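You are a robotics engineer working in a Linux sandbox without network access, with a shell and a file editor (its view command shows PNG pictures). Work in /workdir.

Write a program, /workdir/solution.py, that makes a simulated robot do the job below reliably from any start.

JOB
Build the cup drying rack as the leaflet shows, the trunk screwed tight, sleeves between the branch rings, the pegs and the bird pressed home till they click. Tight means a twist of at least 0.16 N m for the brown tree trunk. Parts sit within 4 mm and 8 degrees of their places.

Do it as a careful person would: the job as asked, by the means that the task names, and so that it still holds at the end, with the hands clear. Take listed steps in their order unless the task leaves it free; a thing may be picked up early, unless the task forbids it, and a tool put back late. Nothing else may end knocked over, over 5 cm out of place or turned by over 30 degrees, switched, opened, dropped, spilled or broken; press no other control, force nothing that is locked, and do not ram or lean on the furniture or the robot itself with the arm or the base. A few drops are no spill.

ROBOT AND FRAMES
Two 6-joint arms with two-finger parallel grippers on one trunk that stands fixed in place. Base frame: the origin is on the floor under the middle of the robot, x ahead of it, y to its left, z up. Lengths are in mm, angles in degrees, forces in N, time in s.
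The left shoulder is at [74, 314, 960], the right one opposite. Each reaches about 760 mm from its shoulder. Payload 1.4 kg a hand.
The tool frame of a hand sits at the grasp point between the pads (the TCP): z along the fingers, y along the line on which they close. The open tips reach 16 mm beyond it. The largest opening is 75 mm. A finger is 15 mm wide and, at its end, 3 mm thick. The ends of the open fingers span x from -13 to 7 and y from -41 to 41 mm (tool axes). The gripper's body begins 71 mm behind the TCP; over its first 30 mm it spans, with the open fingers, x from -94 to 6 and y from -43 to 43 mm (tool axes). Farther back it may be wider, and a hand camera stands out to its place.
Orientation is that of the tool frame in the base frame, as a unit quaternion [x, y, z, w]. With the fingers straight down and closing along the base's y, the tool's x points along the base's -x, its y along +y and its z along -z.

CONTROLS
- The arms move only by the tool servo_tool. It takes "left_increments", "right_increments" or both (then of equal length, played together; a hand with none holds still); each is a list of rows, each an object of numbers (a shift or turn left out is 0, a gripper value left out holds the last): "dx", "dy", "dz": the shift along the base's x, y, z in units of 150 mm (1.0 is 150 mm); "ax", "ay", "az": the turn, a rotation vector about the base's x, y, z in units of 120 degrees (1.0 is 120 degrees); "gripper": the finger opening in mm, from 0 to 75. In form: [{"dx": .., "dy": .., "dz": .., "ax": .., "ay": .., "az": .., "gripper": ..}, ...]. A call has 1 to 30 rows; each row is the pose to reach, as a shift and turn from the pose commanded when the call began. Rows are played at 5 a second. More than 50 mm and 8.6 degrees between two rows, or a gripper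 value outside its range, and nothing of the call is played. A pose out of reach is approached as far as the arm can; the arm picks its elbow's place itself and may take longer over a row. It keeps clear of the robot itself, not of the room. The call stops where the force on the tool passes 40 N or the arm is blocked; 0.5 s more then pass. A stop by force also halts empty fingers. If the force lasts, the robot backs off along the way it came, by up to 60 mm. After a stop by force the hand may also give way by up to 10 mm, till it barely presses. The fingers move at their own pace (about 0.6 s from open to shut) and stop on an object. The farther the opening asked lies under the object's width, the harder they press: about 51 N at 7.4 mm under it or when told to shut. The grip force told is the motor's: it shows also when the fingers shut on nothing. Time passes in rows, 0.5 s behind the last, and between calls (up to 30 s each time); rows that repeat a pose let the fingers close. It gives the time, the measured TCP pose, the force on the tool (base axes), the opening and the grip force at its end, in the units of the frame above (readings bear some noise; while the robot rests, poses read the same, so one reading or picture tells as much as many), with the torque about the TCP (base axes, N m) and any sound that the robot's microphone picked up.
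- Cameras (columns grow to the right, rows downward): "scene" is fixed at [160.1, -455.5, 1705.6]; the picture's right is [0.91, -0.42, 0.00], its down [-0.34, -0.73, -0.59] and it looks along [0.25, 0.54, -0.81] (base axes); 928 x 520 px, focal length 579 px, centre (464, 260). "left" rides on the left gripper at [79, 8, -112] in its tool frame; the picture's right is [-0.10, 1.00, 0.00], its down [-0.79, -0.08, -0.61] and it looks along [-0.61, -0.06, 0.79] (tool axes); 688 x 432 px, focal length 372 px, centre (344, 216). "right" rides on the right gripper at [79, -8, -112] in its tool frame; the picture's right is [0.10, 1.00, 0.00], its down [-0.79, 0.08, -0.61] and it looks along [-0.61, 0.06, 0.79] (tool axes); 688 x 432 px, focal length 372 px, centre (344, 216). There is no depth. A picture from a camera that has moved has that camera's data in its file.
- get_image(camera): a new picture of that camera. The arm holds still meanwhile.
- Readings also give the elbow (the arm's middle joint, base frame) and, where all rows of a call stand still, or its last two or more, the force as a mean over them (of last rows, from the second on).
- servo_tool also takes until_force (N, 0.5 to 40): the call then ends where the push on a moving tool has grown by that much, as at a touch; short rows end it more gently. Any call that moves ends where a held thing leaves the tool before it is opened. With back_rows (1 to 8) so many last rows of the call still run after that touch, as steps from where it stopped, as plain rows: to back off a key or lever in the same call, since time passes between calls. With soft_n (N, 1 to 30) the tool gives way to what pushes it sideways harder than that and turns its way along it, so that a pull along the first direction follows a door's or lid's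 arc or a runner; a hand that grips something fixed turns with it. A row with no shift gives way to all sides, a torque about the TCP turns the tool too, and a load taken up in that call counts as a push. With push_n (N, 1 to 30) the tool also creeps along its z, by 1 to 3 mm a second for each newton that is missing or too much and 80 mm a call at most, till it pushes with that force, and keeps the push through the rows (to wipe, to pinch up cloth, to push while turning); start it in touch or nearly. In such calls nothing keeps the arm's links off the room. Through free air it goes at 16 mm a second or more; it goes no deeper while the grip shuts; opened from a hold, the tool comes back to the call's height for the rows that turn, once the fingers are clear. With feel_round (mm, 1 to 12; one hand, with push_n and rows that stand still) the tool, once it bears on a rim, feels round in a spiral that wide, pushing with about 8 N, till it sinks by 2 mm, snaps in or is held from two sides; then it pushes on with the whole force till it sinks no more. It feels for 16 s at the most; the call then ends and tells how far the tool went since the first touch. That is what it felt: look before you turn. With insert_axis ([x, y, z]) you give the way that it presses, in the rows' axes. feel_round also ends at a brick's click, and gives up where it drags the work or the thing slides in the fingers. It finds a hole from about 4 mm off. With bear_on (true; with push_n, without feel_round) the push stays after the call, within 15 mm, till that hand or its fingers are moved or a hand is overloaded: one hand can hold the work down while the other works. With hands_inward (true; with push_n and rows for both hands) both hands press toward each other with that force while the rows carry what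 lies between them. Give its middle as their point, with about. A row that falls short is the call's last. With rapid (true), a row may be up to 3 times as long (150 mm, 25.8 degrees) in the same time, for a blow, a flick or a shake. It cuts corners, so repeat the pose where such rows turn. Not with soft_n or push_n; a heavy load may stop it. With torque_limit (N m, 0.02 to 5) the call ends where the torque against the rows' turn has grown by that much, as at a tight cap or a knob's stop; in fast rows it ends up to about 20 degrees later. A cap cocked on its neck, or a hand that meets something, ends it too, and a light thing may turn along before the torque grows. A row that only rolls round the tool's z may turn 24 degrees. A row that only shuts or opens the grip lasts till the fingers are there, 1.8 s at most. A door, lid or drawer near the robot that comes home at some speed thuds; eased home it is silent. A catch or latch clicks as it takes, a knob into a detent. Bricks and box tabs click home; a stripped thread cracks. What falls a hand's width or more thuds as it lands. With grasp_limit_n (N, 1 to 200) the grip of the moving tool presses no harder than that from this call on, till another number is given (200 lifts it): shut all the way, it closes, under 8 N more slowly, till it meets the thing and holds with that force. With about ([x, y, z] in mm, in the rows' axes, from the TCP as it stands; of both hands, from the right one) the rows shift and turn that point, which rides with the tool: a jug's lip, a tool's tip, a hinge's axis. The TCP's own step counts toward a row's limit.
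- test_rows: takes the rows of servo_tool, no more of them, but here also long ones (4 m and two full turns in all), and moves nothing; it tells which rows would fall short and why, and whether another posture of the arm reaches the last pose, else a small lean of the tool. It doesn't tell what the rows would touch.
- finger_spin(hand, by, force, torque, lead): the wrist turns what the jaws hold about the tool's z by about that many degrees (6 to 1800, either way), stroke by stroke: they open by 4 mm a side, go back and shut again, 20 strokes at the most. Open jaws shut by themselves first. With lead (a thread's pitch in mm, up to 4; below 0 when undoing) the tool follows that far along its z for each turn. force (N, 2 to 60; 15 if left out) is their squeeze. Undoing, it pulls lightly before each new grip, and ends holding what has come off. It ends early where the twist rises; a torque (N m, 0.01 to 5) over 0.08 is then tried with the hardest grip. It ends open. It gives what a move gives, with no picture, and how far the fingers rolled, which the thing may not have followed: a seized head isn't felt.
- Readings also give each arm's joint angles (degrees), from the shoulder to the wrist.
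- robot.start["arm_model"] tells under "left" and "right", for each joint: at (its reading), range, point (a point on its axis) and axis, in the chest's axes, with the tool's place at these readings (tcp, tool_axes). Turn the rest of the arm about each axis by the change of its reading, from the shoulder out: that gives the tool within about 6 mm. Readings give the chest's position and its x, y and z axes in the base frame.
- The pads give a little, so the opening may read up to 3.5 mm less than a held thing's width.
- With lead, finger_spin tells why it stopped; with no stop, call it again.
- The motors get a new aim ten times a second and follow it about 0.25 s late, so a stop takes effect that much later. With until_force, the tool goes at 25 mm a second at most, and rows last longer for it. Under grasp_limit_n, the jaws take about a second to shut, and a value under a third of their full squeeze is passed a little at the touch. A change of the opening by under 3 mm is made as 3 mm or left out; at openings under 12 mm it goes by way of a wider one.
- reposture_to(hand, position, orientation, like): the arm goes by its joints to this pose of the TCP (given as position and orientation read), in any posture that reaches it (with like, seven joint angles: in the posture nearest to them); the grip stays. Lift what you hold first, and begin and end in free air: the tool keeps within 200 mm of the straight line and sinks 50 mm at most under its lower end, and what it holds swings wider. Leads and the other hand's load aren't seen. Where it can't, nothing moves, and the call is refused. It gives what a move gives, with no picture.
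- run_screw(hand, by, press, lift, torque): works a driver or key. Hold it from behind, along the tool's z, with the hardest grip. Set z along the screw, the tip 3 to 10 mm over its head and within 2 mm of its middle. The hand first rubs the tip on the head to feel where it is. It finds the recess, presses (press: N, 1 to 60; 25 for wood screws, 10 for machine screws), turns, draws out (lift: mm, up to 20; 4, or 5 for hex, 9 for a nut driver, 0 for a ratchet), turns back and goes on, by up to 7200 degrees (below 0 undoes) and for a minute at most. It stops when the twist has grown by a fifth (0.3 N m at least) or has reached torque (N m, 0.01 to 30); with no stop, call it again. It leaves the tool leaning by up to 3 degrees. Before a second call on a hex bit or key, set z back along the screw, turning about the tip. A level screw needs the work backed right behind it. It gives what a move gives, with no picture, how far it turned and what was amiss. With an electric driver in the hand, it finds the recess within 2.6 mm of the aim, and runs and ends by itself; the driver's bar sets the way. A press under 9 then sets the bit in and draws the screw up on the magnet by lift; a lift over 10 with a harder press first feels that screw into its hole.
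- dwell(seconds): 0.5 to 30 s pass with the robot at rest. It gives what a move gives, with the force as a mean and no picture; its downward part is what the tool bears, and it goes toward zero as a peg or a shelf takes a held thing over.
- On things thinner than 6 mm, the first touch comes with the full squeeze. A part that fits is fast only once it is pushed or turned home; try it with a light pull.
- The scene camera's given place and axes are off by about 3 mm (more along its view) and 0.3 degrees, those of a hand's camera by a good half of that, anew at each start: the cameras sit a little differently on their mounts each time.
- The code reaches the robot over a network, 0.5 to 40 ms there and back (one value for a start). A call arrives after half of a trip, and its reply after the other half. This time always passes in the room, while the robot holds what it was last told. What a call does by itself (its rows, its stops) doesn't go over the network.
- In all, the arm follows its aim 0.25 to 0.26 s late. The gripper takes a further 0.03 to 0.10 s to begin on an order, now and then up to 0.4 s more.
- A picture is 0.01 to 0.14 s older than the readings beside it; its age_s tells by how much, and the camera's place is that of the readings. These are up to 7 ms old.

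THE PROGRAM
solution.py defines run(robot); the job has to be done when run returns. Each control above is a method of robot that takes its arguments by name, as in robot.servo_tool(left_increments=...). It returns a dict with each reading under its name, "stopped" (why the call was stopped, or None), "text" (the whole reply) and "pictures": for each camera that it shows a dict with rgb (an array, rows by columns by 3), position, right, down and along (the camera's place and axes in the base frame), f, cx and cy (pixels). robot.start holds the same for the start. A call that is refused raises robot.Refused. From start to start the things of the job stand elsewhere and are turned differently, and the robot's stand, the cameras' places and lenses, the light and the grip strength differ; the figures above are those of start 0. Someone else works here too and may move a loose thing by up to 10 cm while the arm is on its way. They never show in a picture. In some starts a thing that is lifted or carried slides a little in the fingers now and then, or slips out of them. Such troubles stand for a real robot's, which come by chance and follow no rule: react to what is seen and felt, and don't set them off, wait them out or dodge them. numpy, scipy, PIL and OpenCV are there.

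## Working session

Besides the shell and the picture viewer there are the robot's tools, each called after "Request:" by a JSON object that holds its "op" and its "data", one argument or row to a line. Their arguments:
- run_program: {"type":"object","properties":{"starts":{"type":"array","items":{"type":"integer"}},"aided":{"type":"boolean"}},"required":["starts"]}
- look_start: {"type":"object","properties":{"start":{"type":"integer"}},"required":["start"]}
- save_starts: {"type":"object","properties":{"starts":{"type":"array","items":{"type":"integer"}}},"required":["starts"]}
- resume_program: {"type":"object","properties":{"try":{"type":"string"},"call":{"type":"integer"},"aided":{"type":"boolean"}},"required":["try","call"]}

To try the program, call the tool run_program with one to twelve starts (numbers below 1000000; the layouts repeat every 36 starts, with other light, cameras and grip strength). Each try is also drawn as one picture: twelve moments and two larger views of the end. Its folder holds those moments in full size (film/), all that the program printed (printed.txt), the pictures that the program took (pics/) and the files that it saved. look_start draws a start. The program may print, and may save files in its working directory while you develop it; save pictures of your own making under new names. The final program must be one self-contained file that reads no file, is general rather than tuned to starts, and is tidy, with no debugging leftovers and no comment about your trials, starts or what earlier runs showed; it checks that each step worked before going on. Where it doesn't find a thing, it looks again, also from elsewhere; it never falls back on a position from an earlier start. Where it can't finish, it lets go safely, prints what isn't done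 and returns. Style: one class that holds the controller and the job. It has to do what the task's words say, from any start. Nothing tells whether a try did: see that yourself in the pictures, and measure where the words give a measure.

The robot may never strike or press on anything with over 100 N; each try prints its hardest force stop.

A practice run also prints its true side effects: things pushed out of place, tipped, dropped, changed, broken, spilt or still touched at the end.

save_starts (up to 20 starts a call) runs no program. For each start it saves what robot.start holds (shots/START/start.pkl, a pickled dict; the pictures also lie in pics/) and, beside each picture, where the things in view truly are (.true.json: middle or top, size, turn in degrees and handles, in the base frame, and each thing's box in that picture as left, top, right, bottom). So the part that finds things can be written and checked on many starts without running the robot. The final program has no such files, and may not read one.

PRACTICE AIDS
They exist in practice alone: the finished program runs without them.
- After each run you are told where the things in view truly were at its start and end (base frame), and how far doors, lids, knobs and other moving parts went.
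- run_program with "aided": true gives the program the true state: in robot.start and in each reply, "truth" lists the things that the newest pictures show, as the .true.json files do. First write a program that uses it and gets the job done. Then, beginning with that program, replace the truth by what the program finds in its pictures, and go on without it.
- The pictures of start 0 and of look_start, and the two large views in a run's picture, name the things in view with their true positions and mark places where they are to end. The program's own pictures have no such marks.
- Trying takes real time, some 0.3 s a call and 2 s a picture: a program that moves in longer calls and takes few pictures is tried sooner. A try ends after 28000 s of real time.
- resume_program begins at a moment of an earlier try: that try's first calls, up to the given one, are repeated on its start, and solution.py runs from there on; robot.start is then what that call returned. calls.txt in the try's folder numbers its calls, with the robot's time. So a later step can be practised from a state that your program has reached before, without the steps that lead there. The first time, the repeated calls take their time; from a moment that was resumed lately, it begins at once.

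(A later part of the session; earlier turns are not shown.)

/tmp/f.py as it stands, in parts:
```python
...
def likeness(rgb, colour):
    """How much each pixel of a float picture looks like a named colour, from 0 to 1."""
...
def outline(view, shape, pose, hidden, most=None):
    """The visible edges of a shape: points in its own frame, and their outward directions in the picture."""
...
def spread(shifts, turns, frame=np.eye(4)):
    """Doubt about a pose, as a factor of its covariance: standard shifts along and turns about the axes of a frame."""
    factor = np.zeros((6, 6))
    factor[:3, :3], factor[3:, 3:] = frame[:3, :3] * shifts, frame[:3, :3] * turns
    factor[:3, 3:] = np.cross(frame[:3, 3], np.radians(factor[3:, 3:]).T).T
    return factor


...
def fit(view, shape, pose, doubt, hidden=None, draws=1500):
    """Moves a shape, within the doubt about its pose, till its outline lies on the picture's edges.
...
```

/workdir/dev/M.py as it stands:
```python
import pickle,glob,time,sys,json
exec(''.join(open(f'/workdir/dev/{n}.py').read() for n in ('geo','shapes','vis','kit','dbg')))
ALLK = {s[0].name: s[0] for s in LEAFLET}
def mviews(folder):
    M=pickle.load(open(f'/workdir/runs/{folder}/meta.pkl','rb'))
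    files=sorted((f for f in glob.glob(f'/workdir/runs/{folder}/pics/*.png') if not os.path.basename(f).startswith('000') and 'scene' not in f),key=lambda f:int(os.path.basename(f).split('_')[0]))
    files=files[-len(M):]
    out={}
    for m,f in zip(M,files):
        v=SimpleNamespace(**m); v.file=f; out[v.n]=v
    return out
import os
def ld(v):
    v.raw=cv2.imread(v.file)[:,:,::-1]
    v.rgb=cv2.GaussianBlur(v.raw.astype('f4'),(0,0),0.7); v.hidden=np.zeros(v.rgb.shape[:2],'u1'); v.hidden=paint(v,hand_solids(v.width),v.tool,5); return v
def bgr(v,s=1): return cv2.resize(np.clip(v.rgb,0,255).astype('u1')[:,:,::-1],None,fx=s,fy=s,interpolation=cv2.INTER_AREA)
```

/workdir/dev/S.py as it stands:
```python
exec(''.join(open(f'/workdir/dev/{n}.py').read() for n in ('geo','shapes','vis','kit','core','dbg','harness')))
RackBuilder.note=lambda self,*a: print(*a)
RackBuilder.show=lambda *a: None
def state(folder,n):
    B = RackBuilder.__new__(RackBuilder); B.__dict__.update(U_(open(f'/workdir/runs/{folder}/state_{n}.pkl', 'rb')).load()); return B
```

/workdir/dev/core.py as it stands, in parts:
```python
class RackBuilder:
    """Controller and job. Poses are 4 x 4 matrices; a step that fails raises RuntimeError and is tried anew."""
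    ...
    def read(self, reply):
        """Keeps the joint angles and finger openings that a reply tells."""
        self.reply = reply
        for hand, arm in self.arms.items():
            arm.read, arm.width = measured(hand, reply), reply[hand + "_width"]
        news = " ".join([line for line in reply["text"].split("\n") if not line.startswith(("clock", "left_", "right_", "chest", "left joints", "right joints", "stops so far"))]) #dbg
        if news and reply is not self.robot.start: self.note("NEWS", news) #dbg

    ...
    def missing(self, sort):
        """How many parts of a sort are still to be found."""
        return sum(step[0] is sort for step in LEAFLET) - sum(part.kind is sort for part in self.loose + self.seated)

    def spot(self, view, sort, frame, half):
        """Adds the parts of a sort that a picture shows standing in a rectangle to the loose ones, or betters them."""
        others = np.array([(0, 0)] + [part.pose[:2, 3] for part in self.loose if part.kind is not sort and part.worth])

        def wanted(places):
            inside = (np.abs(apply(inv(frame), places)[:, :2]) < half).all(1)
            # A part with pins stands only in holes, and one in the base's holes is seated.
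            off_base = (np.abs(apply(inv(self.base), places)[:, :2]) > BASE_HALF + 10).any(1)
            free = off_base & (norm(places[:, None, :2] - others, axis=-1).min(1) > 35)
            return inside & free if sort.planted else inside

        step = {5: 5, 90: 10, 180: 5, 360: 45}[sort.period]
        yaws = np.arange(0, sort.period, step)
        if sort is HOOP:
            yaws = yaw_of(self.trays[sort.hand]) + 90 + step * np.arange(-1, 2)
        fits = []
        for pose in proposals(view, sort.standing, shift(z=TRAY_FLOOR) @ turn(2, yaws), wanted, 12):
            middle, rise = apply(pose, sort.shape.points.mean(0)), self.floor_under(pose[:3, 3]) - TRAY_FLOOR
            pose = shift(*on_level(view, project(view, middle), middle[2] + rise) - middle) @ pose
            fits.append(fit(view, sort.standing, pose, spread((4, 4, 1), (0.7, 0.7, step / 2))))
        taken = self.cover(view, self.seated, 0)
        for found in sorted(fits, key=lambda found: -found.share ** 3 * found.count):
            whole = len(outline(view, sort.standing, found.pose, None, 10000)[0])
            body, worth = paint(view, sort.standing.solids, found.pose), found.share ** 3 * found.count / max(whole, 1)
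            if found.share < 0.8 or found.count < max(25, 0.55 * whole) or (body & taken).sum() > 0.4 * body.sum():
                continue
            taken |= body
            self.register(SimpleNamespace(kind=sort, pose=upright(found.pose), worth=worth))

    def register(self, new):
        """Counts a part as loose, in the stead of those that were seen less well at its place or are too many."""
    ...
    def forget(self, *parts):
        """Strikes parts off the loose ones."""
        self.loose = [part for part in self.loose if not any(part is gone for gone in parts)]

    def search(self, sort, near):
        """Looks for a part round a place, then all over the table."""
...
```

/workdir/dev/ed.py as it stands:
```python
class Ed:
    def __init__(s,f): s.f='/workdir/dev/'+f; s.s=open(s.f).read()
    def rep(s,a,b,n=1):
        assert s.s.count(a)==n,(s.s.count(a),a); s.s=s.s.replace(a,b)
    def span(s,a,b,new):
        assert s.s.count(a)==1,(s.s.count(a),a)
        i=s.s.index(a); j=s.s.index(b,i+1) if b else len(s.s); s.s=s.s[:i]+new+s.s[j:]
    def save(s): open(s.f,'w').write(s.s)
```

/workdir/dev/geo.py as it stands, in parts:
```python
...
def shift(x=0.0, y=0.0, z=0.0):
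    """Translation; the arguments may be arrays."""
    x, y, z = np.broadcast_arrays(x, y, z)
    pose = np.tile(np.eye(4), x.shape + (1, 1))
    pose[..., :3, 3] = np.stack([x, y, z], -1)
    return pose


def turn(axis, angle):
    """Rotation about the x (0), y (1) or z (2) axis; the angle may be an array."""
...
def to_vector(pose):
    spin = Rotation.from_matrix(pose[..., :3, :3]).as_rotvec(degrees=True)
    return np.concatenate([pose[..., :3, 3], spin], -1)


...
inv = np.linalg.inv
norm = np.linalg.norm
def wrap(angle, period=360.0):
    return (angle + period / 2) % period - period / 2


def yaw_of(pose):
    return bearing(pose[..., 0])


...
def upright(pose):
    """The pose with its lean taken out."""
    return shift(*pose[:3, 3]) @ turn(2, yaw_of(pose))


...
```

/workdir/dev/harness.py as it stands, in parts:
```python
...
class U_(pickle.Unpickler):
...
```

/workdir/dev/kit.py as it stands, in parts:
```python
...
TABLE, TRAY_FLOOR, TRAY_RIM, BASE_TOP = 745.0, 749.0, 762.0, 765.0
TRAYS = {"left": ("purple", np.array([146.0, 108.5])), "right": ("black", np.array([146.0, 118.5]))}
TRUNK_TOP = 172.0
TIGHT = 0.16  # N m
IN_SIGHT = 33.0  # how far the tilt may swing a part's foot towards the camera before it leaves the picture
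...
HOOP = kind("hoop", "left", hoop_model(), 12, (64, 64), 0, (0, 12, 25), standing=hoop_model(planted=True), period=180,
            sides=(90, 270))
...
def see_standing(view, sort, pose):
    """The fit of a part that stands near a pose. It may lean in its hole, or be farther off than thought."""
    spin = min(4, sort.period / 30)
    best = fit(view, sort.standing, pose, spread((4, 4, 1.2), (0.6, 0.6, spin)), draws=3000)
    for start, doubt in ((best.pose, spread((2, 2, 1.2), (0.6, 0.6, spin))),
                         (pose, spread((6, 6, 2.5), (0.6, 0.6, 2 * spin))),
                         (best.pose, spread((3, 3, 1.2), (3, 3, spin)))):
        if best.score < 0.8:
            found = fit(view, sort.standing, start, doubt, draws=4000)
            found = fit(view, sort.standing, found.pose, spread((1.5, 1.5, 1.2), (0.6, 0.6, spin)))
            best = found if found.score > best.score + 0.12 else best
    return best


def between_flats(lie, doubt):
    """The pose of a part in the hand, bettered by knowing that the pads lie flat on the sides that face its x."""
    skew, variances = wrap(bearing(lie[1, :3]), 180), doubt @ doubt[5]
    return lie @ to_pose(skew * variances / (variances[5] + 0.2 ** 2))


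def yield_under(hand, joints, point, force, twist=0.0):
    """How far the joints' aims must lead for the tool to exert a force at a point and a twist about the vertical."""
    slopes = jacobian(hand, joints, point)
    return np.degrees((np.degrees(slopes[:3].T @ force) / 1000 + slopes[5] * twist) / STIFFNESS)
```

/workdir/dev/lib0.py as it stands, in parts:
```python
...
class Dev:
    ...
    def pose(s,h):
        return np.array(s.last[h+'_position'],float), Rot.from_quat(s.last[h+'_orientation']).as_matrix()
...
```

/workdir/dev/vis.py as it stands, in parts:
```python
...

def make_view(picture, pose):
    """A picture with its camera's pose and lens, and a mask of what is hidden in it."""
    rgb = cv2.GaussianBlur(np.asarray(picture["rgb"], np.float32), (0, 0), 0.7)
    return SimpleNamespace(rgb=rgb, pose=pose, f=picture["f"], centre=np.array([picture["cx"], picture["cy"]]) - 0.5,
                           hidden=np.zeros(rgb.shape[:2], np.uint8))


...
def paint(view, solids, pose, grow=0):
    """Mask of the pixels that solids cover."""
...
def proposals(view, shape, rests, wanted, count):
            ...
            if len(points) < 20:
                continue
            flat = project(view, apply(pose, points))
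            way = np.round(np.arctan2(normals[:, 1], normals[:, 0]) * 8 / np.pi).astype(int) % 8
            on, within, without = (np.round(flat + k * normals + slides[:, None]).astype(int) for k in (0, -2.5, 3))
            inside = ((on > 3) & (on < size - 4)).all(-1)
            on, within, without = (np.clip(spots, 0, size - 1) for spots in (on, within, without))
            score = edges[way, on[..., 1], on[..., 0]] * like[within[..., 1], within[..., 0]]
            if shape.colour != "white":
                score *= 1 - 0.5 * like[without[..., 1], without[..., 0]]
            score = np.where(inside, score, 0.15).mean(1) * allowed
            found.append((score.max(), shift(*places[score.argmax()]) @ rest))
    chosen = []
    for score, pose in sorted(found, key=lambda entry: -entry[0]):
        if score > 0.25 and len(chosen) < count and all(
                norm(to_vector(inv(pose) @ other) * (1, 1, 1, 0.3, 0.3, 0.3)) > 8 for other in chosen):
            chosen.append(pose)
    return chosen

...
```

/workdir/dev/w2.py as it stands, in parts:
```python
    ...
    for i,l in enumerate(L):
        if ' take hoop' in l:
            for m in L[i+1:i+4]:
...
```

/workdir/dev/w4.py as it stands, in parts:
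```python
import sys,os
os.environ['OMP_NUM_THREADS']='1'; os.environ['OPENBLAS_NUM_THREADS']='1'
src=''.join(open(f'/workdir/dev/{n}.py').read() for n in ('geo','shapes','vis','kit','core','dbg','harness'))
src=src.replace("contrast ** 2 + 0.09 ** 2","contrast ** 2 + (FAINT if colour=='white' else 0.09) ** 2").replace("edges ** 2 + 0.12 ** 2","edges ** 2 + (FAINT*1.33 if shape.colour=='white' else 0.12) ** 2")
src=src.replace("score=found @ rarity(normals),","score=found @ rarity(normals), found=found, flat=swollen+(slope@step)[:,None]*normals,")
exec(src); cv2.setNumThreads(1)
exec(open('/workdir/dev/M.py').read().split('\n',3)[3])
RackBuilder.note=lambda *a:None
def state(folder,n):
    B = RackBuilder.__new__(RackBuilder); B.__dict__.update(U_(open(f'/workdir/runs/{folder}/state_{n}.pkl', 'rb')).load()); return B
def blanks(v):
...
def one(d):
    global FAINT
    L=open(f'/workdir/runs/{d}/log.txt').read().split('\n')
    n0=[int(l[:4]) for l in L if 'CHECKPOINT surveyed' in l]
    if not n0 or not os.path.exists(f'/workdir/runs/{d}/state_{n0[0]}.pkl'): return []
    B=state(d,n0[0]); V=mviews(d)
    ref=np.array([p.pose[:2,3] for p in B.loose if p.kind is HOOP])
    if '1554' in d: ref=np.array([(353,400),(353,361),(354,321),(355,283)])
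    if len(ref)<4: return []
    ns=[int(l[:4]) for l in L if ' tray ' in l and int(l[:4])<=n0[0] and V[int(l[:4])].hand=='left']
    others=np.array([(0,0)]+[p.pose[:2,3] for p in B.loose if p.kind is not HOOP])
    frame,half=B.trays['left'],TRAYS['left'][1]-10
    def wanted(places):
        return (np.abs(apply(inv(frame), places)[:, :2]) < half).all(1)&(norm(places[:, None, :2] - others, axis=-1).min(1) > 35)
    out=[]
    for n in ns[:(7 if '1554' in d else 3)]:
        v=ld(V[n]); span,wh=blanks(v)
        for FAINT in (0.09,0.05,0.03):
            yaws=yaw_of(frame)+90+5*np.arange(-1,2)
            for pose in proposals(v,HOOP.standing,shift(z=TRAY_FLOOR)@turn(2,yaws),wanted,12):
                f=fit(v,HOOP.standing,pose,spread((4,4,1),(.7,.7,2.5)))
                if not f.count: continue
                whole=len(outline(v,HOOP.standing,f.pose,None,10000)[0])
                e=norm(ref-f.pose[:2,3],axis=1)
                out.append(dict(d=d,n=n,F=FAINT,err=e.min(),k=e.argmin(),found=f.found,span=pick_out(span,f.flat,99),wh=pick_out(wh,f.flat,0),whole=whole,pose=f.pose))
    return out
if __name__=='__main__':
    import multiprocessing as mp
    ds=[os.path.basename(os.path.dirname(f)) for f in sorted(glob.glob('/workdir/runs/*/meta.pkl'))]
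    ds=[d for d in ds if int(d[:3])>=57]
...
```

```bash
cd /workdir; cat > dev/w5.py <<'E'
import pickle,numpy as np,collections
R=pickle.load(open('/workdir/dev/w4.pkl','rb'))
ds=sorted({r['d'] for r in R})
def ev(F,S,cnt):
    print('F',F,'S',S)
    rows=[]; errs=[]
    for d in ds:
        best=np.zeros(4); be=np.zeros(4); fp=(0,)
        for r in R:
            if r['F']!=F or r['d']!=d: continue
            tell=r['found']|~((r['span']<S)&(r['wh']>.9))
            sh=r['found'].sum()/max(tell.sum(),1); c=r['found'].sum()/r['whole']; w=sh**3*c
            if sh<.8 or c<cnt: continue
            if r['err']<12:
                if w>best[r['k']]: best[r['k']]=w; be[r['k']]=r['err']
            else: fp=max(fp,(round(float(w),2),round(float(sh),2),round(float(c),2),round(r['err']),r['n'],r['pose'][:2,3].round().tolist()))
        rows.append((round(best.min()-fp[0],2),d,best.round(2).tolist(),fp)); errs+=be.tolist()
    for r in sorted(rows)[:6]: print('  ',*r)
    print('   err',np.percentile(errs,[50,90,100]).round(1), 'runs with FP',sum(r[3][0]>0 for r in rows))
ev(.09,0,.55); ev(.05,8,.45); ev(.03,8,.55); ev(.03,0,.55)
E
python3 dev/w5.py | sed 's/np.float64//g'
```

```text
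F 0.09 S 0
   0.0 072_start1554 [0.0, 0.0, 0.0, 0.0] (0,)
   0.02 068_start1538 [0.7, 0.71, 0.69, 0.58] (0.56, 0.87, 0.85, 46, 35, [249.0, 281.0])
   0.13 061_start1513 [0.66, 0.8, 0.64, 0.61] (0.48, 0.84, 0.81, 46, 35, [374.0, 235.0])
   0.43 070_start2001 [0.67, 0.47, 0.73, 0.43] (0,)
   0.45 066_start1526 [0.61, 0.55, 0.62, 0.45] (0,)
   0.46 061_start1519 [0.74, 0.63, 0.46, 0.64] (0,)
   err [0.  0.5 4.4] runs with FP 2
F 0.05 S 8
   -0.07 068_start1544 [0.63, 0.71, 0.68, 0.48] (0.55, 0.86, 0.86, 47, 31, [362.0, 391.0])
   -0.07 072_start1554 [0.34, 0.47, 0.54, 0.57] (0.41, 0.84, 0.68, 15, 41, [339.0, 325.0])
   0.0 068_start1538 [0.78, 0.79, 0.76, 0.63] (0.63, 0.89, 0.88, 46, 35, [249.0, 281.0])
   0.07 061_start1513 [0.79, 0.78, 0.75, 0.66] (0.59, 0.88, 0.86, 46, 35, [374.0, 235.0])
   0.08 068_start1542 [0.72, 0.73, 0.87, 0.6] (0.52, 0.85, 0.84, 45, 35, [312.0, 263.0])
   0.1 066_start1535 [0.78, 0.82, 0.84, 0.55] (0.45, 0.83, 0.78, 46, 35, [299.0, 271.0])
   err [0.2 3.6 6.9] runs with FP 12
F 0.03 S 8
   -0.11 068_start1544 [0.64, 0.77, 0.65, 0.49] (0.6, 0.88, 0.87, 47, 31, [362.0, 391.0])
   -0.05 061_start1513 [0.79, 0.81, 0.78, 0.68] (0.73, 0.93, 0.92, 46, 35, [374.0, 235.0])
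   -0.03 068_start1538 [0.84, 0.83, 0.76, 0.7] (0.73, 0.92, 0.93, 46, 35, [249.0, 281.0])
   -0.03 072_start1554 [0.38, 0.6, 0.58, 0.61] (0.41, 0.84, 0.69, 15, 41, [339.0, 325.0])
   -0.0 066_start1526 [0.63, 0.58, 0.67, 0.44] (0.44, 0.83, 0.77, 47, 33, [348.0, 425.0])
   0.02 068_start1526 [0.72, 0.64, 0.66, 0.48] (0.46, 0.84, 0.78, 45, 33, [350.0, 426.0])
   err [0.4 4.3 6.9] runs with FP 16
F 0.03 S 0
   -0.11 068_start1544 [0.64, 0.77, 0.65, 0.49] (0.6, 0.88, 0.87, 47, 31, [362.0, 391.0])
   -0.05 061_start1513 [0.79, 0.81, 0.78, 0.68] (0.73, 0.93, 0.92, 46, 35, [374.0, 235.0])
   -0.03 068_start1538 [0.84, 0.83, 0.76, 0.7] (0.73, 0.92, 0.93, 46, 35, [249.0, 281.0])
   0.0 072_start1554 [0.3, 0.0, 0.0, 0.0] (0,)
   0.08 061_start1522 [0.61, 0.56, 0.75, 0.62] (0.48, 0.84, 0.82, 50, 35, [242.0, 288.0])
   0.13 068_start1542 [0.65, 0.68, 0.82, 0.66] (0.52, 0.85, 0.83, 45, 35, [312.0, 263.0])
   err [0.3 3.9 6.9] runs with FP 6
```

```bash
cd /workdir; cat > dev/w6.py <<'E'
exec(open('/workdir/dev/S.py').read())
rows={}
for f in sorted(glob.glob('/workdir/runs/*/log.txt')):
    d=os.path.basename(os.path.dirname(f))
    if int(d[:3])<53: continue
    n0=[int(l[:4]) for l in open(f) if 'CHECKPOINT surveyed' in l]
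    if not n0: continue
    try: B=state(d,n0[0])
    except Exception as e: continue
    T=inv(B.trays['left'])
    H=np.array(sorted([[*(T@p.pose)[:2,3],wrap(yaw_of(T@p.pose)-90,180)] for p in B.loose if p.kind is HOOP],key=lambda a:a[1]))
    if len(H)==4: rows.setdefault(int(d.split('start')[1])%36,[]).append(H)
A=[]
for k in sorted(rows):
    h=np.array(rows[k]); A+=list(h)
    print(k,len(h),h.mean((0,1)).round(1),h[:,:,1].mean(0).round(0))
A=np.array(A); A[:,:,0]=np.abs(A[:,:,0]); print(A.mean(0),A.std(0),A.min(0),A.max(0))
E
python3 dev/w6.py
```

```text
0 3 [-64.9  -0.2  -0.1] [-60. -21.  19.  61.]
1 5 [-63.7   0.   -0.1] [-59. -20.  19.  60.]
2 5 [-60.7  -1.5   0.2] [-60. -22.  18.  58.]
3 5 [-62.8  -1.1  -0.1] [-62. -21.  19.  60.]
4 3 [-65.7  -0.5  -0. ] [-58. -22.  18.  60.]
5 3 [-65.7  -0.7   0.5] [-60. -22.  21.  58.]
6 2 [-63.4  -1.3   0.1] [-59. -22.  19.  57.]
7 2 [-61.8  -0.7  -0.3] [-60. -21.  19.  60.]
8 2 [-63.8  -1.5  -0.1] [-60. -23.  17.  60.]
9 3 [-64.1   0.7  -0.2] [-59. -19.  21.  60.]
10 2 [-63.8  -0.1  -0.2] [-58. -21.  19.  60.]
11 5 [-60.6   0.5  -0.4] [-57. -20.  19.  60.]
12 4 [-64.3  -2.7   0.3] [-64. -24.  18.  58.]
13 3 [-62.8  -0.6   0.2] [-59. -22.  18.  60.]
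14 3 [-65.9   0.8  -0.7] [-59. -19.  21.  60.]
15 1 [-60.3  -1.2  -0.3] [-61. -22.  20.  58.]
16 3 [-62.1  -0.2   0.1] [-58. -19.  19.  58.]
17 3 [-62.7  -2.2   0. ] [-62. -22.  17.  59.]
18 1 [-61.2  -0.6  -0.3] [-60. -20.  19.  58.]
19 3 [-63.5   0.1  -0.6] [-60. -20.  20.  60.]
20 1 [-63.8  -1.4   0. ] [-58. -24.  15.  60.]
21 10 [-63.9  -0.9  -0. ] [-61. -22.  18.  61.]
22 5 [-62.   -1.9  -0. ] [-62. -22.  18.  58.]
23 1 [-60.9  -2.8   0. ] [-63. -23.  17.  58.]
24 2 [-64.    1.   -0.1] [-58. -18.  20.  60.]
25 3 [-62.4  -2.1   0.1] [-62. -20.  18.  56.]
26 2 [-64.7  -1.3  -0.3] [-60. -22.  17.  59.]
27 2 [-64.2  -0.6   0.2] [-61. -21.  19.  61.]
28 3 [-59.2  -0.1  -0.4] [-60. -20.  21.  59.]
29 2 [-63.6   0.1   0.1] [-60. -21.  20.  61.]
30 2 [-63.9  -0.6  -0.3] [-57. -24.  19.  59.]
31 2 [-63.3  -1.3  -0.2] [-59. -23.  19.  58.]
32 2 [-64.9   0.7  -0.5] [-59. -19.  21.  61.]
33 2 [-60.2  -1.5  -0.5] [-61. -22.  19.  58.]
34 1 [-63.2   0.6   0.5] [-57. -18.  17.  60.]
35 1 [-61.7   1.1  -0.4] [-58. -19.  21.  60.]
[[ 63.61 -59.91   0.03]
 [ 62.78 -21.25  -0.14]
 [ 62.75  18.84  -0.18]
 [ 63.26  59.43  -0.07]] [[2.32 2.22 0.59]
 [2.16 1.81 0.39]
 [2.21 1.57 0.39]
 [2.42 1.83 0.43]] [[ 57.12 -64.97  -0.98]
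 [ 56.02 -24.73  -1.28]
 [ 55.78  15.02  -0.96]
 [ 58.19  54.84  -1.1 ]] [[ 69.35 -54.62   2.51]
 [ 68.11 -16.88   0.7 ]
 [ 68.79  22.25   0.83]
 [ 70.06  63.71   1.14]]
```

```bash
cd /workdir; cat > dev/w7.py <<'E'
import sys,os,re
os.environ['OMP_NUM_THREADS']='1'; os.environ['OPENBLAS_NUM_THREADS']='1'
src=''.join(open(f'/workdir/dev/{n}.py').read() for n in ('geo','shapes','vis','kit','core','dbg','harness'))
src=src.replace("contrast ** 2 + 0.09 ** 2","contrast ** 2 + (FAINT if colour=='white' else 0.09) ** 2")
exec(src); cv2.setNumThreads(1)
exec(open('/workdir/dev/M.py').read().split('\n',3)[3])
RackBuilder.note=lambda *a:None
def state(folder,n):
    B = RackBuilder.__new__(RackBuilder); B.__dict__.update(U_(open(f'/workdir/runs/{folder}/state_{n}.pkl', 'rb')).load()); return B
def blank(v):
    return (cv2.morphologyEx(v.rgb,cv2.MORPH_GRADIENT,np.ones((5,5))).max(-1)<12)&(likeness(v.rgb,'white')>.9)
def one(d):
    global FAINT
    L=open(f'/workdir/runs/{d}/log.txt').read().split('\n')
    n0=[int(l[:4]) for l in L if 'CHECKPOINT surveyed' in l]
    if not n0 or not os.path.exists(f'/workdir/runs/{d}/state_{n0[0]}.pkl'): return []
    B=state(d,n0[0]); V=mviews(d)
    slots=B.trays['left']@shift(-62.5,np.array([-60.,-20,20,60]),TRAY_FLOOR)@turn(2,90)
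    there=np.ones(4,bool); out=[]; cur=None
    for l in L:
        if not l[:4].strip().isdigit(): continue
        n=int(l[:4]); kind=None
        if ' take ' in l:
            cur=None
            if 'take hoop' in l:
                p=np.array(re.search(r'\[([^\]]*)\]',l).group(1).split(),float); cur=norm(slots[:,:3,3]-p,axis=1).argmin()
        if ' grip ' in l and cur is not None: there[cur]=False; cur=None
        if ' tray ' in l and V[n].hand=='left': kind='survey'
        if ' seen ' in l and cur is not None: kind='take'
        if not kind: continue
        v=ld(V[n]); bl=v.hidden|blank(v)
        for k in range(4):
            if kind=='take' and k!=cur and there[k]: continue
            for FAINT in (0.09,0.05):
                if kind=='take': f=see_standing(v,HOOP,slots[k])
                else: f=fit(v,HOOP.standing,slots[k],spread((3,3,1),(.7,.7,1)))
                g=fit(v,HOOP.standing,f.pose,f.doubt,bl)
                whole=len(outline(v,HOOP.standing,f.pose,None,10000)[0])
                out.append(dict(d=d,n=n,k=k,F=FAINT,kind=kind,first=n<=n0[0],there=there[k],raw=f.share,share=g.share,count=g.count,whole=whole,e=to_vector(inv(slots[k])@g.pose)))
    return out
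if __name__=='__main__':
    import multiprocessing as mp
    ds=[os.path.basename(os.path.dirname(f)) for f in sorted(glob.glob('/workdir/runs/*/meta.pkl'))]
    ds=[d for d in ds if int(d[:3])>=57]
    hard=[d for d in ds if d[-4:] in '1554 1030 1513 1515 1526 1544 1047 1551 1519 1027 1029 1504 1538'.split()]
    ds=hard+[d for d in ds if d not in hard][::2]
    print(len(ds)); t=time.time()
    with mp.Pool(2) as P: R=sum(P.map(one,ds,1),[])
    pickle.dump(R,open('/workdir/dev/w7.pkl','wb')); print(len(R),time.time()-t)
E
timeout 570 python3 dev/w7.py
cat > dev/w8.py <<'E'
import pickle,numpy as np,collections
np.set_printoptions(precision=2,suppress=True,linewidth=200)
R=pickle.load(open('/workdir/dev/w7.pkl','rb'))
for F in (.09,.05):
    S=[r for r in R if r['F']==F]
    print('=== F',F)
    best={}
    for r in S:
        r['c']=r['count']/max(r['whole'],1); r['w']=r['share']**3*r['c']
        if r['kind']=='survey' and r['first'] and r['w']>best.get((r['d'],r['k']),dict(w=-1))['w']: best[r['d'],r['k']]=r
    fmt=lambda r:'%s n%d k%d raw %.2f sh %.2f cnt %d c %.2f w %.2f e %s'%(r['d'][4:],r['n'],r['k'],r['raw'],r['share'],r['count'],r['c'],r['w'],r['e'].round(0))
    print('survey worst'); [print('  ',fmt(r)) for r in sorted(best.values(),key=lambda r:r['w'])[:6]]
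    print('  max err',np.abs([r['e'] for r in best.values()]).max(0))
    E=[r for r in S if r['kind']=='survey' and not r['there']]
    print('survey empty',len(E)); [print('  ',fmt(r)) for r in sorted(E,key=lambda r:-r['w'])[:5]]
    T=[r for r in S if r['kind']=='take' and r['there']]
    print('take',len(T)); [print('  ',fmt(r)) for r in sorted(T,key=lambda r:r['share'])[:8]]
    print('  min count',sorted(r['count'] for r in T)[:5],'max err',np.sort(np.abs([r['e'] for r in T]),0)[-3:].round(0).tolist())
    E=[r for r in S if r['kind']=='take' and not r['there']]
    print('take empty',len(E)); [print('  ',fmt(r)) for r in sorted(E,key=lambda r:-r['w'])[:6]]
E
python3 dev/w8.py
```

```text
47
3122 288.90467977523804
=== F 0.09
survey worst
   start1554 n35 k2 raw 0.38 sh 0.84 cnt 61 c 0.39 w 0.23 e [-3. -1.  0.  1.  0.  0.]
   start1554 n41 k1 raw 0.53 sh 0.83 cnt 63 c 0.54 w 0.31 e [-0.  2. -0.  0. -0. -0.]
   start1554 n35 k3 raw 0.50 sh 0.87 cnt 90 c 0.51 w 0.34 e [-4. -1.  0.  0.  0.  0.]
   start1539 n33 k0 raw 0.79 sh 0.81 cnt 129 c 0.81 w 0.42 e [ 4.  3.  0. -0. -1. -0.]
   start1529 n35 k0 raw 0.81 sh 0.81 cnt 139 c 0.80 w 0.43 e [-2.  2.  0. -0. -1.  0.]
   start1526 n35 k0 raw 0.84 sh 0.81 cnt 132 c 0.82 w 0.45 e [ 1.  2. -1. -0. -1. -1.]
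  max err [4.78 6.51 2.06 1.28 1.9  1.31]
survey empty 197
   start1554 n985 k3 raw 0.39 sh 0.67 cnt 55 c 0.37 w 0.11 e [ 4.  7. -0. -0. -1.  2.]
   start1554 n756 k0 raw 0.39 sh 0.62 cnt 23 c 0.40 w 0.10 e [-3.  2.  0. -0. -1. -0.]
   start1554 n786 k0 raw 0.41 sh 0.62 cnt 23 c 0.40 w 0.10 e [-3.  2. -0. -0. -1. -1.]
   start1554 n858 k0 raw 0.32 sh 0.65 cnt 53 c 0.34 w 0.09 e [-6.  0.  0. -0.  0.  0.]
   start1554 n724 k1 raw 0.24 sh 0.71 cnt 40 c 0.26 w 0.09 e [ 1.  8. -0. -0.  0.  0.]
take 178
   start1030 n501 k0 raw 0.29 sh 0.42 cnt 70 c 0.30 w 0.02 e [3. 1. 0. 0. 0. 3.]
   start1513 n520 k1 raw 0.48 sh 0.52 cnt 110 c 0.48 w 0.07 e [11. -6.  1. -0. -1.  3.]
   start1513 n562 k1 raw 0.55 sh 0.57 cnt 120 c 0.55 w 0.10 e [12. -4.  1. -0. -0.  5.]
   start1513 n660 k3 raw 0.40 sh 0.58 cnt 83 c 0.38 w 0.08 e [-5. -0. -0.  1. -0.  3.]
   start1513 n626 k3 raw 0.40 sh 0.61 cnt 78 c 0.41 w 0.09 e [-5. -3.  2. -0. -0.  3.]
   start1526 n541 k1 raw 0.63 sh 0.62 cnt 140 c 0.63 w 0.15 e [ 1.  4. -1. -0. -1.  1.]
   start1515 n511 k1 raw 0.64 sh 0.63 cnt 140 c 0.63 w 0.16 e [ 4.  1. -2.  0. -1.  1.]
   start1551 n454 k0 raw 0.64 sh 0.65 cnt 148 c 0.65 w 0.18 e [ 3.  3. -1. -0. -1.  1.]
  min count [70, 78, 83, 84, 97] max err [[16.0, 5.0, 3.0, 1.0, 2.0, 4.0], [17.0, 5.0, 3.0, 1.0, 2.0, 4.0], [18.0, 6.0, 7.0, 2.0, 4.0, 5.0]]
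take empty 259
   start1030 n647 k3 raw 0.86 sh 0.84 cnt 185 c 0.82 w 0.49 e [17. -4. -1.  0. -1. -1.]
   start1606 n599 k0 raw 0.26 sh 0.50 cnt 60 c 0.23 w 0.03 e [10.  3. -0.  0.  1.  9.]
   start1045 n677 k1 raw 0.12 sh 0.65 cnt 15 c 0.10 w 0.03 e [ 1. 16.  0. -0. -0. -1.]
   start1514 n468 k3 raw 0.30 sh 0.47 cnt 67 c 0.27 w 0.03 e [ -5.   2.   0.  -0.  -0. -11.]
   start1514 n497 k3 raw 0.25 sh 0.44 cnt 49 c 0.24 w 0.02 e [-9. 10. -6.  0. -0.  1.]
   start1045 n677 k3 raw 0.36 sh 0.38 cnt 76 c 0.35 w 0.02 e [-5.  4. -1. -0. -0. -1.]
=== F 0.05
survey worst
   start1554 n37 k3 raw 0.76 sh 0.89 cnt 93 c 0.54 w 0.39 e [-1.  2.  0.  1.  1.  0.]
   start1526 n35 k0 raw 0.84 sh 0.83 cnt 134 c 0.84 w 0.47 e [ 1.  2. -0. -0. -1. -1.]
   start1554 n43 k2 raw 0.70 sh 0.88 cnt 75 c 0.69 w 0.48 e [-3. -2.  0.  0. -1. -0.]
   start1025 n35 k0 raw 0.84 sh 0.84 cnt 145 c 0.86 w 0.51 e [-2.  1.  0. -0. -1. -1.]
   start1526 n35 k0 raw 0.86 sh 0.85 cnt 136 c 0.86 w 0.53 e [ 1.  2. -1. -0. -1. -1.]
   start1535 n35 k1 raw 0.86 sh 0.85 cnt 138 c 0.87 w 0.53 e [-3. -1.  1.  0. -0.  0.]
  max err [4.76 6.15 2.1  1.33 2.08 1.29]
survey empty 197
   start1554 n985 k3 raw 0.41 sh 0.72 cnt 59 c 0.41 w 0.15 e [ 3.  8. -0. -0. -0.  1.]
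   start1554 n758 k0 raw 0.39 sh 0.68 cnt 63 c 0.40 w 0.13 e [-5. -1.  0. -0.  0.  0.]
   start1554 n939 k3 raw 0.32 sh 0.69 cnt 50 c 0.34 w 0.11 e [ 1.  8. -0. -1. -0. -2.]
   start1554 n786 k0 raw 0.39 sh 0.63 cnt 24 c 0.42 w 0.11 e [-3.  2.  0.  0. -1. -1.]
   start1554 n947 k3 raw 0.33 sh 0.65 cnt 54 c 0.34 w 0.09 e [-3.  2.  0. -0. -1.  2.]
take 178
   start1030 n501 k0 raw 0.34 sh 0.43 cnt 74 c 0.32 w 0.03 e [3. 1. 0. 0. 0. 3.]
   start1513 n520 k1 raw 0.55 sh 0.58 cnt 121 c 0.53 w 0.10 e [11. -5.  2.  0. -1.  3.]
   start1513 n591 k0 raw 0.59 sh 0.59 cnt 125 c 0.55 w 0.11 e [13. -3. -0. -0.  1. -0.]
   start1513 n562 k1 raw 0.55 sh 0.59 cnt 124 c 0.55 w 0.12 e [13. -1. -1. -0. -1.  5.]
   start1513 n626 k3 raw 0.42 sh 0.62 cnt 80 c 0.42 w 0.10 e [-5. -2.  2. -0. -0.  3.]
   start1513 n660 k3 raw 0.55 sh 0.64 cnt 88 c 0.40 w 0.11 e [-5.  0. -0.  1. -1.  3.]
   start1526 n541 k1 raw 0.72 sh 0.69 cnt 155 c 0.69 w 0.23 e [ 2.  4. -0. -0. -1.  1.]
   start1526 n518 k0 raw 0.71 sh 0.71 cnt 160 c 0.70 w 0.26 e [ 3.  4. -3.  2. -1.  1.]
  min count [74, 80, 85, 88, 101] max err [[16.0, 5.0, 3.0, 1.0, 2.0, 3.0], [17.0, 5.0, 3.0, 1.0, 2.0, 4.0], [18.0, 5.0, 8.0, 2.0, 4.0, 5.0]]
take empty 259
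   start1030 n647 k3 raw 0.91 sh 0.89 cnt 203 c 0.88 w 0.63 e [17. -5. -3.  0. -1. -1.]
   start1606 n599 k0 raw 0.27 sh 0.57 cnt 67 c 0.26 w 0.05 e [10.  3. -1.  0.  1.  9.]
   start1514 n497 k3 raw 0.30 sh 0.53 cnt 58 c 0.29 w 0.04 e [-8.  9. -7.  0. -0.  1.]
   start1514 n468 k3 raw 0.31 sh 0.50 cnt 72 c 0.29 w 0.04 e [ -5.   3.   0.  -0.  -0. -11.]
   start1541 n455 k0 raw 0.24 sh 0.54 cnt 42 c 0.20 w 0.03 e [  0. -10.   1.   1.   8.  10.]
   start1514 n497 k2 raw 0.16 sh 0.61 cnt 22 c 0.12 w 0.03 e [-7.  9. -3.  0.  0. -9.]
```

```bash
cd /workdir; for d in 061_start1513 057_start1030; do echo $d; grep -E "tray|take hoop|TROUBLE|haul" runs/$d/log.txt | cut -c1-110 | head -40 | awk '{printf "%s | ", $0} END{print ""}'; grep -A2 "take hoop" runs/$d/log.txt | grep seen; done; cat > dev/w1.py <<'E'
exec(open('/workdir/dev/M.py').read())
ims=[]
for d,ns in (('061_start1513',(33,520)),('057_start1030',(33,501))):
  V=mviews(d)
  for n in ns:
    v=ld(V[n]); ims.append(v.raw[:,:,::-1])
cv2.imwrite('/workdir/dev/w1.png',np.vstack([np.hstack(ims[:2]),np.hstack(ims[2:])]))
E
python3 dev/w1.py
```

```text
061_start1513
  24 tray [ 444. -343.   -7.] |   26 tray [ 444. -343.   -6.] |   28 tray [ 444. -340.   -6.] |   31 tray [486. 242.  -8.] |   33 tray [486. 242.  -8.] |   35 tray [483. 242.  -8.] |   35 haul right 26 of 26 tilt 5 |   44 hauled, off by [ 1.3 -7.   2.9 -0.7 -0.1 -2.8] |  371 TROUBLE the left arm stopped short (out of reach) |  373 TROUBLE the left arm stopped short (out of reach) |  381 tray [477. 248.  -7.] |  383 tray [477. 248.  -7.] |  385 tray [477. 245.  -7.] |  398 TROUBLE the base was not where it had been |  506 take hoop [420. 274. 749.] tilt 10 z 64 [ -4.  29. 106.  34.   0.   3.] |  514 TROUBLE the left arm stopped short (stopped in row 1 (left hand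): the force on the tool passed its limit  |  518 take hoop [419. 231. 749.] tilt 10 z 64 [-11.  30. 105.  35.  -1.  -3.] |  524 tray [465. 227.  -4.] |  526 tray [465. 227.  -5.] |  528 tray [465. 227.  -5.] |  530 tray [468. 224.  -5.] |  532 tray [468. 227.  -4.] |  534 tray [468. 227.  -4.] |  536 tray [468. 227.  -5.] |  542 TROUBLE the hoop was not where it had been |  548 tray [465. 227.  -5.] |  550 tray [465. 227.  -5.] |  552 tray [468. 224.  -5.] |  554 tray [468. 224.  -5.] |  556 tray [468. 227.  -5.] |  558 tray [468. 227.  -5.] |  560 tray [468. 227.  -5.] |  560 take hoop [412. 247. 749.] tilt 10 z 64 [ -8.  28. 108.  34.  -1.  -4.] |  587 take hoop [409. 209. 749.] tilt 15 z 64 [-15.  25. 113.  27.  -2.  -9.] |  623 take hoop [394. 305. 749.] tilt 15 z 64 [  1.  21. 120.  24.   1.   3.] |  630 tray [465. 227.  -5.] |  632 tray [465. 227.  -5.] |  634 tray [468. 227.  -5.] |  636 tray [468. 227.  -5.] |  638 tray [468. 227.  -5.] | 
 509   seen 0.84/158 [15.3  4.2 -1.9 -0.3 -1.7  3.3]
 520   seen 0.47/102 [10.7 -5.3  1.3 -0.2 -0.7  2.8]
 562   seen 0.91/199 [ 4.8 -2.5 -1.3 -0.2 -8.1  0.5]
 591   seen 0.83/183 [-0.2 -0.9  0.1  0.2 -0.7  0.8]
 626   seen 0.56/119 [ 1.3  4.9 -1.3  0.1  0.9 -2.8]
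 660   seen 0.75/164 [-0.5  1.2 -0.9  0.3  1.9  2.8]
057_start1030
  24 tray [ 495. -190.    2.] |   26 tray [ 495. -190.    2.] |   28 tray [ 495. -184.    2.] |   31 tray [504. 356.   0.] |   33 tray [510. 356.   0.] |   35 tray [507. 356.  -1.] |   35 haul left 19 of 19 tilt 15 |   44 hauled, off by [ 7.4 -4.5  1.9 -1.5  0.7  2.5] |   49 haul left 5 of 5 tilt 15 |   57 hauled, off by [  8.  -12.    2.3  -2.8   0.6   3.3] |   62 haul left 4 of 4 tilt 15 |   69 hauled, off by [ 3.7 -7.9  1.3 -1.5  0.4  1.5] |  126 TROUBLE the trunk was not seen on its stud |  132 haul right 4 of 4 tilt 35 |  139 hauled, off by [ 9.8 -4.5 12.4 -0.5 -3.6  2.5] |  498 take hoop [443. 295. 748.] tilt 5 z 64 [-1. 38. 93. 44. -0. -0.] |  505 tray [507. 371.  -3.] |  507 tray [507. 371.  -3.] |  509 tray [507. 371.  -3.] |  511 tray [507. 371.  -3.] |  513 tray [510. 371.  -3.] |  513 TROUBLE the hoop was not where it had been |  517 haul left 4 of 4 tilt 15 |  524 hauled, off by [ 6.  -8.8  1.4 -1.5 -0.6 -0.2] |  530 take hoop [447. 316. 749.] tilt 5 z 64 [ 2. 38. 92. 45.  0.  4.] |  564 take hoop [448. 353. 749.] tilt 10 z 64 [ 7. 35. 97. 38.  2. 11.] |  610 take hoop [451. 399. 749.] tilt 10 z 64 [14. 37. 93. 40.  3. 16.] |  644 take hoop [452. 434. 749.] tilt 10 z 64 [18. 39. 90. 42.  4. 21.] | 
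 501   seen 0.28/64 [ 5.1 -1.1 -0.1  0.1  0.3  2.5]
 532   seen 0.74/169 [-3.5  2.5 -0.3 -0.2 -0.8 -0.1]
 568   seen 0.77/184 [ 0.8  2.4 -0.   0.3  2.7  1.3]
 613   seen 0.78/180 [-0.6  2.4 -1.6  0.2  0.8  0.6]
 647   seen 0.83/190 [-0.1  1.5 -1.4  0.1 -0.9  0.4]
```

View /workdir/dev/w1.png

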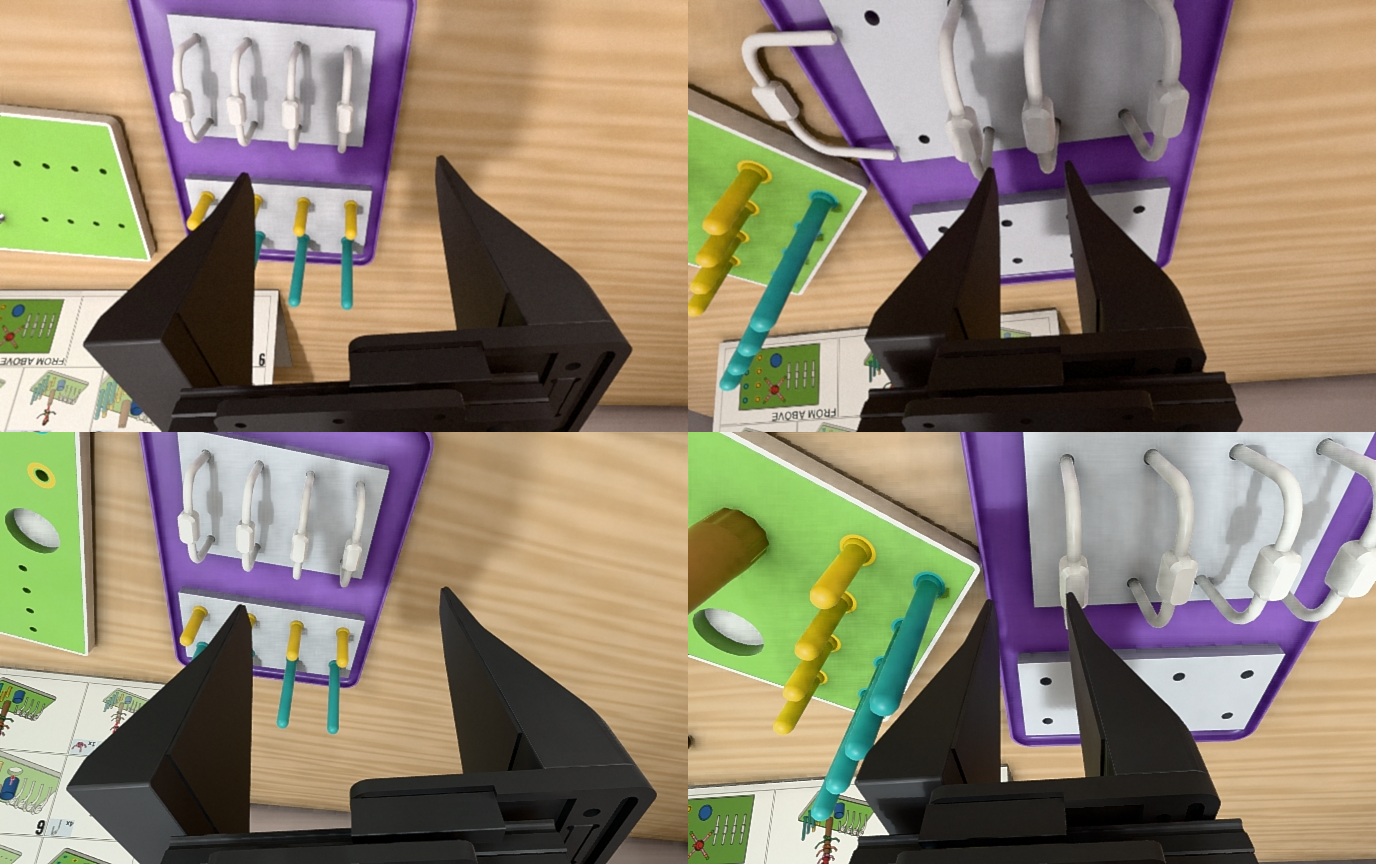

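```bash
cd /workdir/dev; cp core.py core_072.py; cp vis.py vis_072.py; cp kit.py kit_072.py; cat > p2.py <<'E'
exec(open('ed.py').read())
e=Ed('vis.py')
e.rep('''def make_view(picture, pose):''','''def plain_white(view):
    """Mask of where a picture is evenly white, so that a white part shows no edge there."""
    span = cv2.morphologyEx(view.rgb, cv2.MORPH_GRADIENT, np.ones((5, 5))).max(-1)
    return (span < 12) & (likeness(view.rgb, "white") > 0.9)


def make_view(picture, pose):''')
e.rep('''            if shape.colour != "white":
                score *= 1 - 0.5 * like[without[..., 1], without[..., 0]]
''','''            score *= 1 - 0.5 * like[without[..., 1], without[..., 0]]
''')
e.save()
e=Ed('kit.py')
e.rep('''TRUNK_TOP = 172.0
''','''HOOP_SLOTS = shift(-62.5, np.arange(-60.0, 61, 40), TRAY_FLOOR) @ turn(2, 90)  # the holes that the left tray has
TRUNK_TOP = 172.0
''')
e.rep('''            best = found if found.score > best.score + 0.12 else best
    return best
''','''            best = found if found.score > best.score + 0.12 else best
    return against_white(view, best) if sort is HOOP else best


def against_white(view, found):
    """The fit of a hoop on its white board, judged by those stretches of its outline that can show an edge."""
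    return fit(view, HOOP.standing, found.pose, found.doubt, view.hidden | plain_white(view))


def sighting(view, sort, found):
    """A loose part as a fit gives it: its pose, the share of its whole outline that was seen, and the sight's worth."""
    seen = found.count / max(len(outline(view, sort.standing, found.pose, None, 10000)[0]), 1)
    return SimpleNamespace(kind=sort, pose=upright(found.pose), seen=seen, worth=found.share ** 3 * seen)
''')
e.save()
e=Ed('core.py')
e.rep('''        others = np.array([(0, 0)] + [part.pose''','''        if sort is HOOP:
            self.spot_hoops(view)
            return
        others = np.array([(0, 0)] + [part.pose''')
e.rep('''        step = {5: 5, 90: 10, 180: 5, 360: 45}[sort.period]
        yaws = np.arange(0, sort.period, step)
        if sort is HOOP:
            yaws = yaw_of(self.trays[sort.hand]) + 90 + step * np.arange(-1, 2)
        fits = []
''','''        step = {5: 5, 90: 10, 360: 45}[sort.period]
        yaws, fits = np.arange(0, sort.period, step), []
''')
e.rep('''            whole = len(outline(view, sort.standing, found.pose, None, 10000)[0])
            body, worth = paint(view, sort.standing.solids, found.pose), found.share ** 3 * found.count / max(whole, 1)
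            if found.share < 0.8 or found.count < max(25, 0.55 * whole) or (body & taken).sum() > 0.4 * body.sum():
                continue
            taken |= body
            self.register(SimpleNamespace(kind=sort, pose=upright(found.pose), worth=worth))
''','''            body, part = paint(view, sort.standing.solids, found.pose), sighting(view, sort, found)
            if found.share < 0.8 or found.count < 25 or part.seen < 0.55 or (body & taken).sum() > 0.4 * body.sum():
                continue
            taken |= body
            self.register(part)

    def spot_hoops(self, view):
        """Hoops are white on white and hard to make out, so they are sought only at the holes of their tray."""
        for slot in self.trays[HOOP.hand] @ HOOP_SLOTS:
            found = against_white(view, fit(view, HOOP.standing, slot, spread((3, 3, 1), (0.7, 0.7, 1))))
            if found.share > 0.72 and found.count > 30:
                self.register(sighting(view, HOOP, found))
''')
e.save()
E
python3 p2.py; cd /workdir; cat > dev/w9.py <<'E'
import sys,os,re
os.environ['OMP_NUM_THREADS']='1'; os.environ['OPENBLAS_NUM_THREADS']='1'
exec(open('/workdir/dev/S.py').read()); cv2.setNumThreads(1)
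exec(open('/workdir/dev/M.py').read().split('\n',3)[3])
def one(d):
    L=open(f'/workdir/runs/{d}/log.txt').read().split('\n')
    n0=[int(l[:4]) for l in L if 'CHECKPOINT surveyed' in l]
    if not n0 or not os.path.exists(f'/workdir/runs/{d}/state_{n0[0]}.pkl'): return None
    B=state(d,n0[0]); V=mviews(d); old=[p for p in B.loose if p.kind is HOOP]; B.forget(*old); k=0
    for l in L:
        if ' tray ' in l and int(l[:4])<=n0[0] and V[int(l[:4])].hand=='left':
            x,y,a=np.array(re.search(r'\[([^\]]*)\]',l).group(1).split(),float)
            B.trays['left']=shift(x,y)@turn(2,a); B.spot(ld(V[int(l[:4])]),HOOP,None,None); k+=1
            if k>=3 and not B.missing(HOOP): break
    new=[p for p in B.loose if p.kind is HOOP]
    return len(new),round(min([p.worth for p in new]+[9]),2),round(max([min([norm(p.pose[:2,3]-o.pose[:2,3]) for o in old]+[99]) for p in new]+[0]),1),k,d
if __name__=='__main__':
    import multiprocessing as mp
    ds=[os.path.basename(os.path.dirname(f)) for f in sorted(glob.glob('/workdir/runs/*/meta.pkl'))]
    ds=[d for d in ds if int(d[:3])>=53]
    with mp.Pool(2) as P: R=[r for r in P.map(one,ds,1) if r]
    print(len(R)); print(sorted(R)[:6]); print(sorted(R,key=lambda r:-r[2])[:6])
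E
timeout 570 python3 dev/w9.py | sed 's/np.float64//g'; grep -l "slipped out" runs/*/log.txt; grep -h "slipped out" runs/*/log.txt | cut -c6- | sort | uniq -c
```

```text
103
[(4, (0.22), 99, 3, '072_start1554'), (4, (0.36), (4.1), 3, '059_start1505'), (4, (0.42), (7.0), 3, '068_start1539'), (4, (0.43), (2.1), 3, '066_start1529'), (4, (0.43), (2.5), 3, '070_start2001'), (4, (0.44), (0.3), 3, '066_start1526')]
[(4, (0.22), 99, 3, '072_start1554'), (4, (0.42), (7.0), 3, '068_start1539'), (4, (0.66), (6.7), 3, '057_start1019'), (4, (0.56), (6.6), 3, '053_start228'), (4, (0.72), (6.4), 3, '057_start1033'), (4, (0.57), (6.4), 3, '072_start1549')]
runs/039_start64/log.txt
runs/058_start1046/log.txt
      1 TROUBLE the pink ring slipped out
      1 TROUBLE the yellow peg slipped out
```

```bash
cd /workdir; dev/mk.sh; cat dev/mk.sh dev/ov.sh dev/final.sh; python3 -c "import ast;ast.parse(open('solution.py').read())"
```

```text
#!/bin/bash
# mk.sh [folder call [stop]]
cd /workdir; cat dev/geo.py dev/shapes.py dev/vis.py dev/kit.py dev/core.py dev/dbg.py dev/harness.py > solution.py
if [ -n "$2" ]; then echo "
def run(robot):
    B = restore(robot, '$1', $2); B.stop = ${3:-99}; guarded(B, B.build)" >> solution.py
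else echo "
def run(robot):
    B = RackBuilder(Counted(robot)); B.stop = ${1:-99}; guarded(B, B.build)" >> solution.py; fi
python3 -c "exec(open('/workdir/solution.py').read())"
#!/bin/bash
for d in /workdir/runs/$1_start*; do echo "== ${d##*/}"; grep -E "TROUBLE|GAVE|SCORE|CRASH|NEWS" $d/log.txt | grep -v "heard: snap$" | sed 's/  */ /g' | cut -c1-${2:-130} | uniq -f1; done
#!/bin/bash
cd /workdir; out=${1:-solution.py}
{ cat dev/geo.py dev/shapes.py dev/vis.py dev/kit.py; grep -v '#dbg$' dev/core.py; printf '\n\ndef run(robot):\n    RackBuilder(robot).build()\n'; } > $out
python3 -c "exec(open('$out').read())"
```

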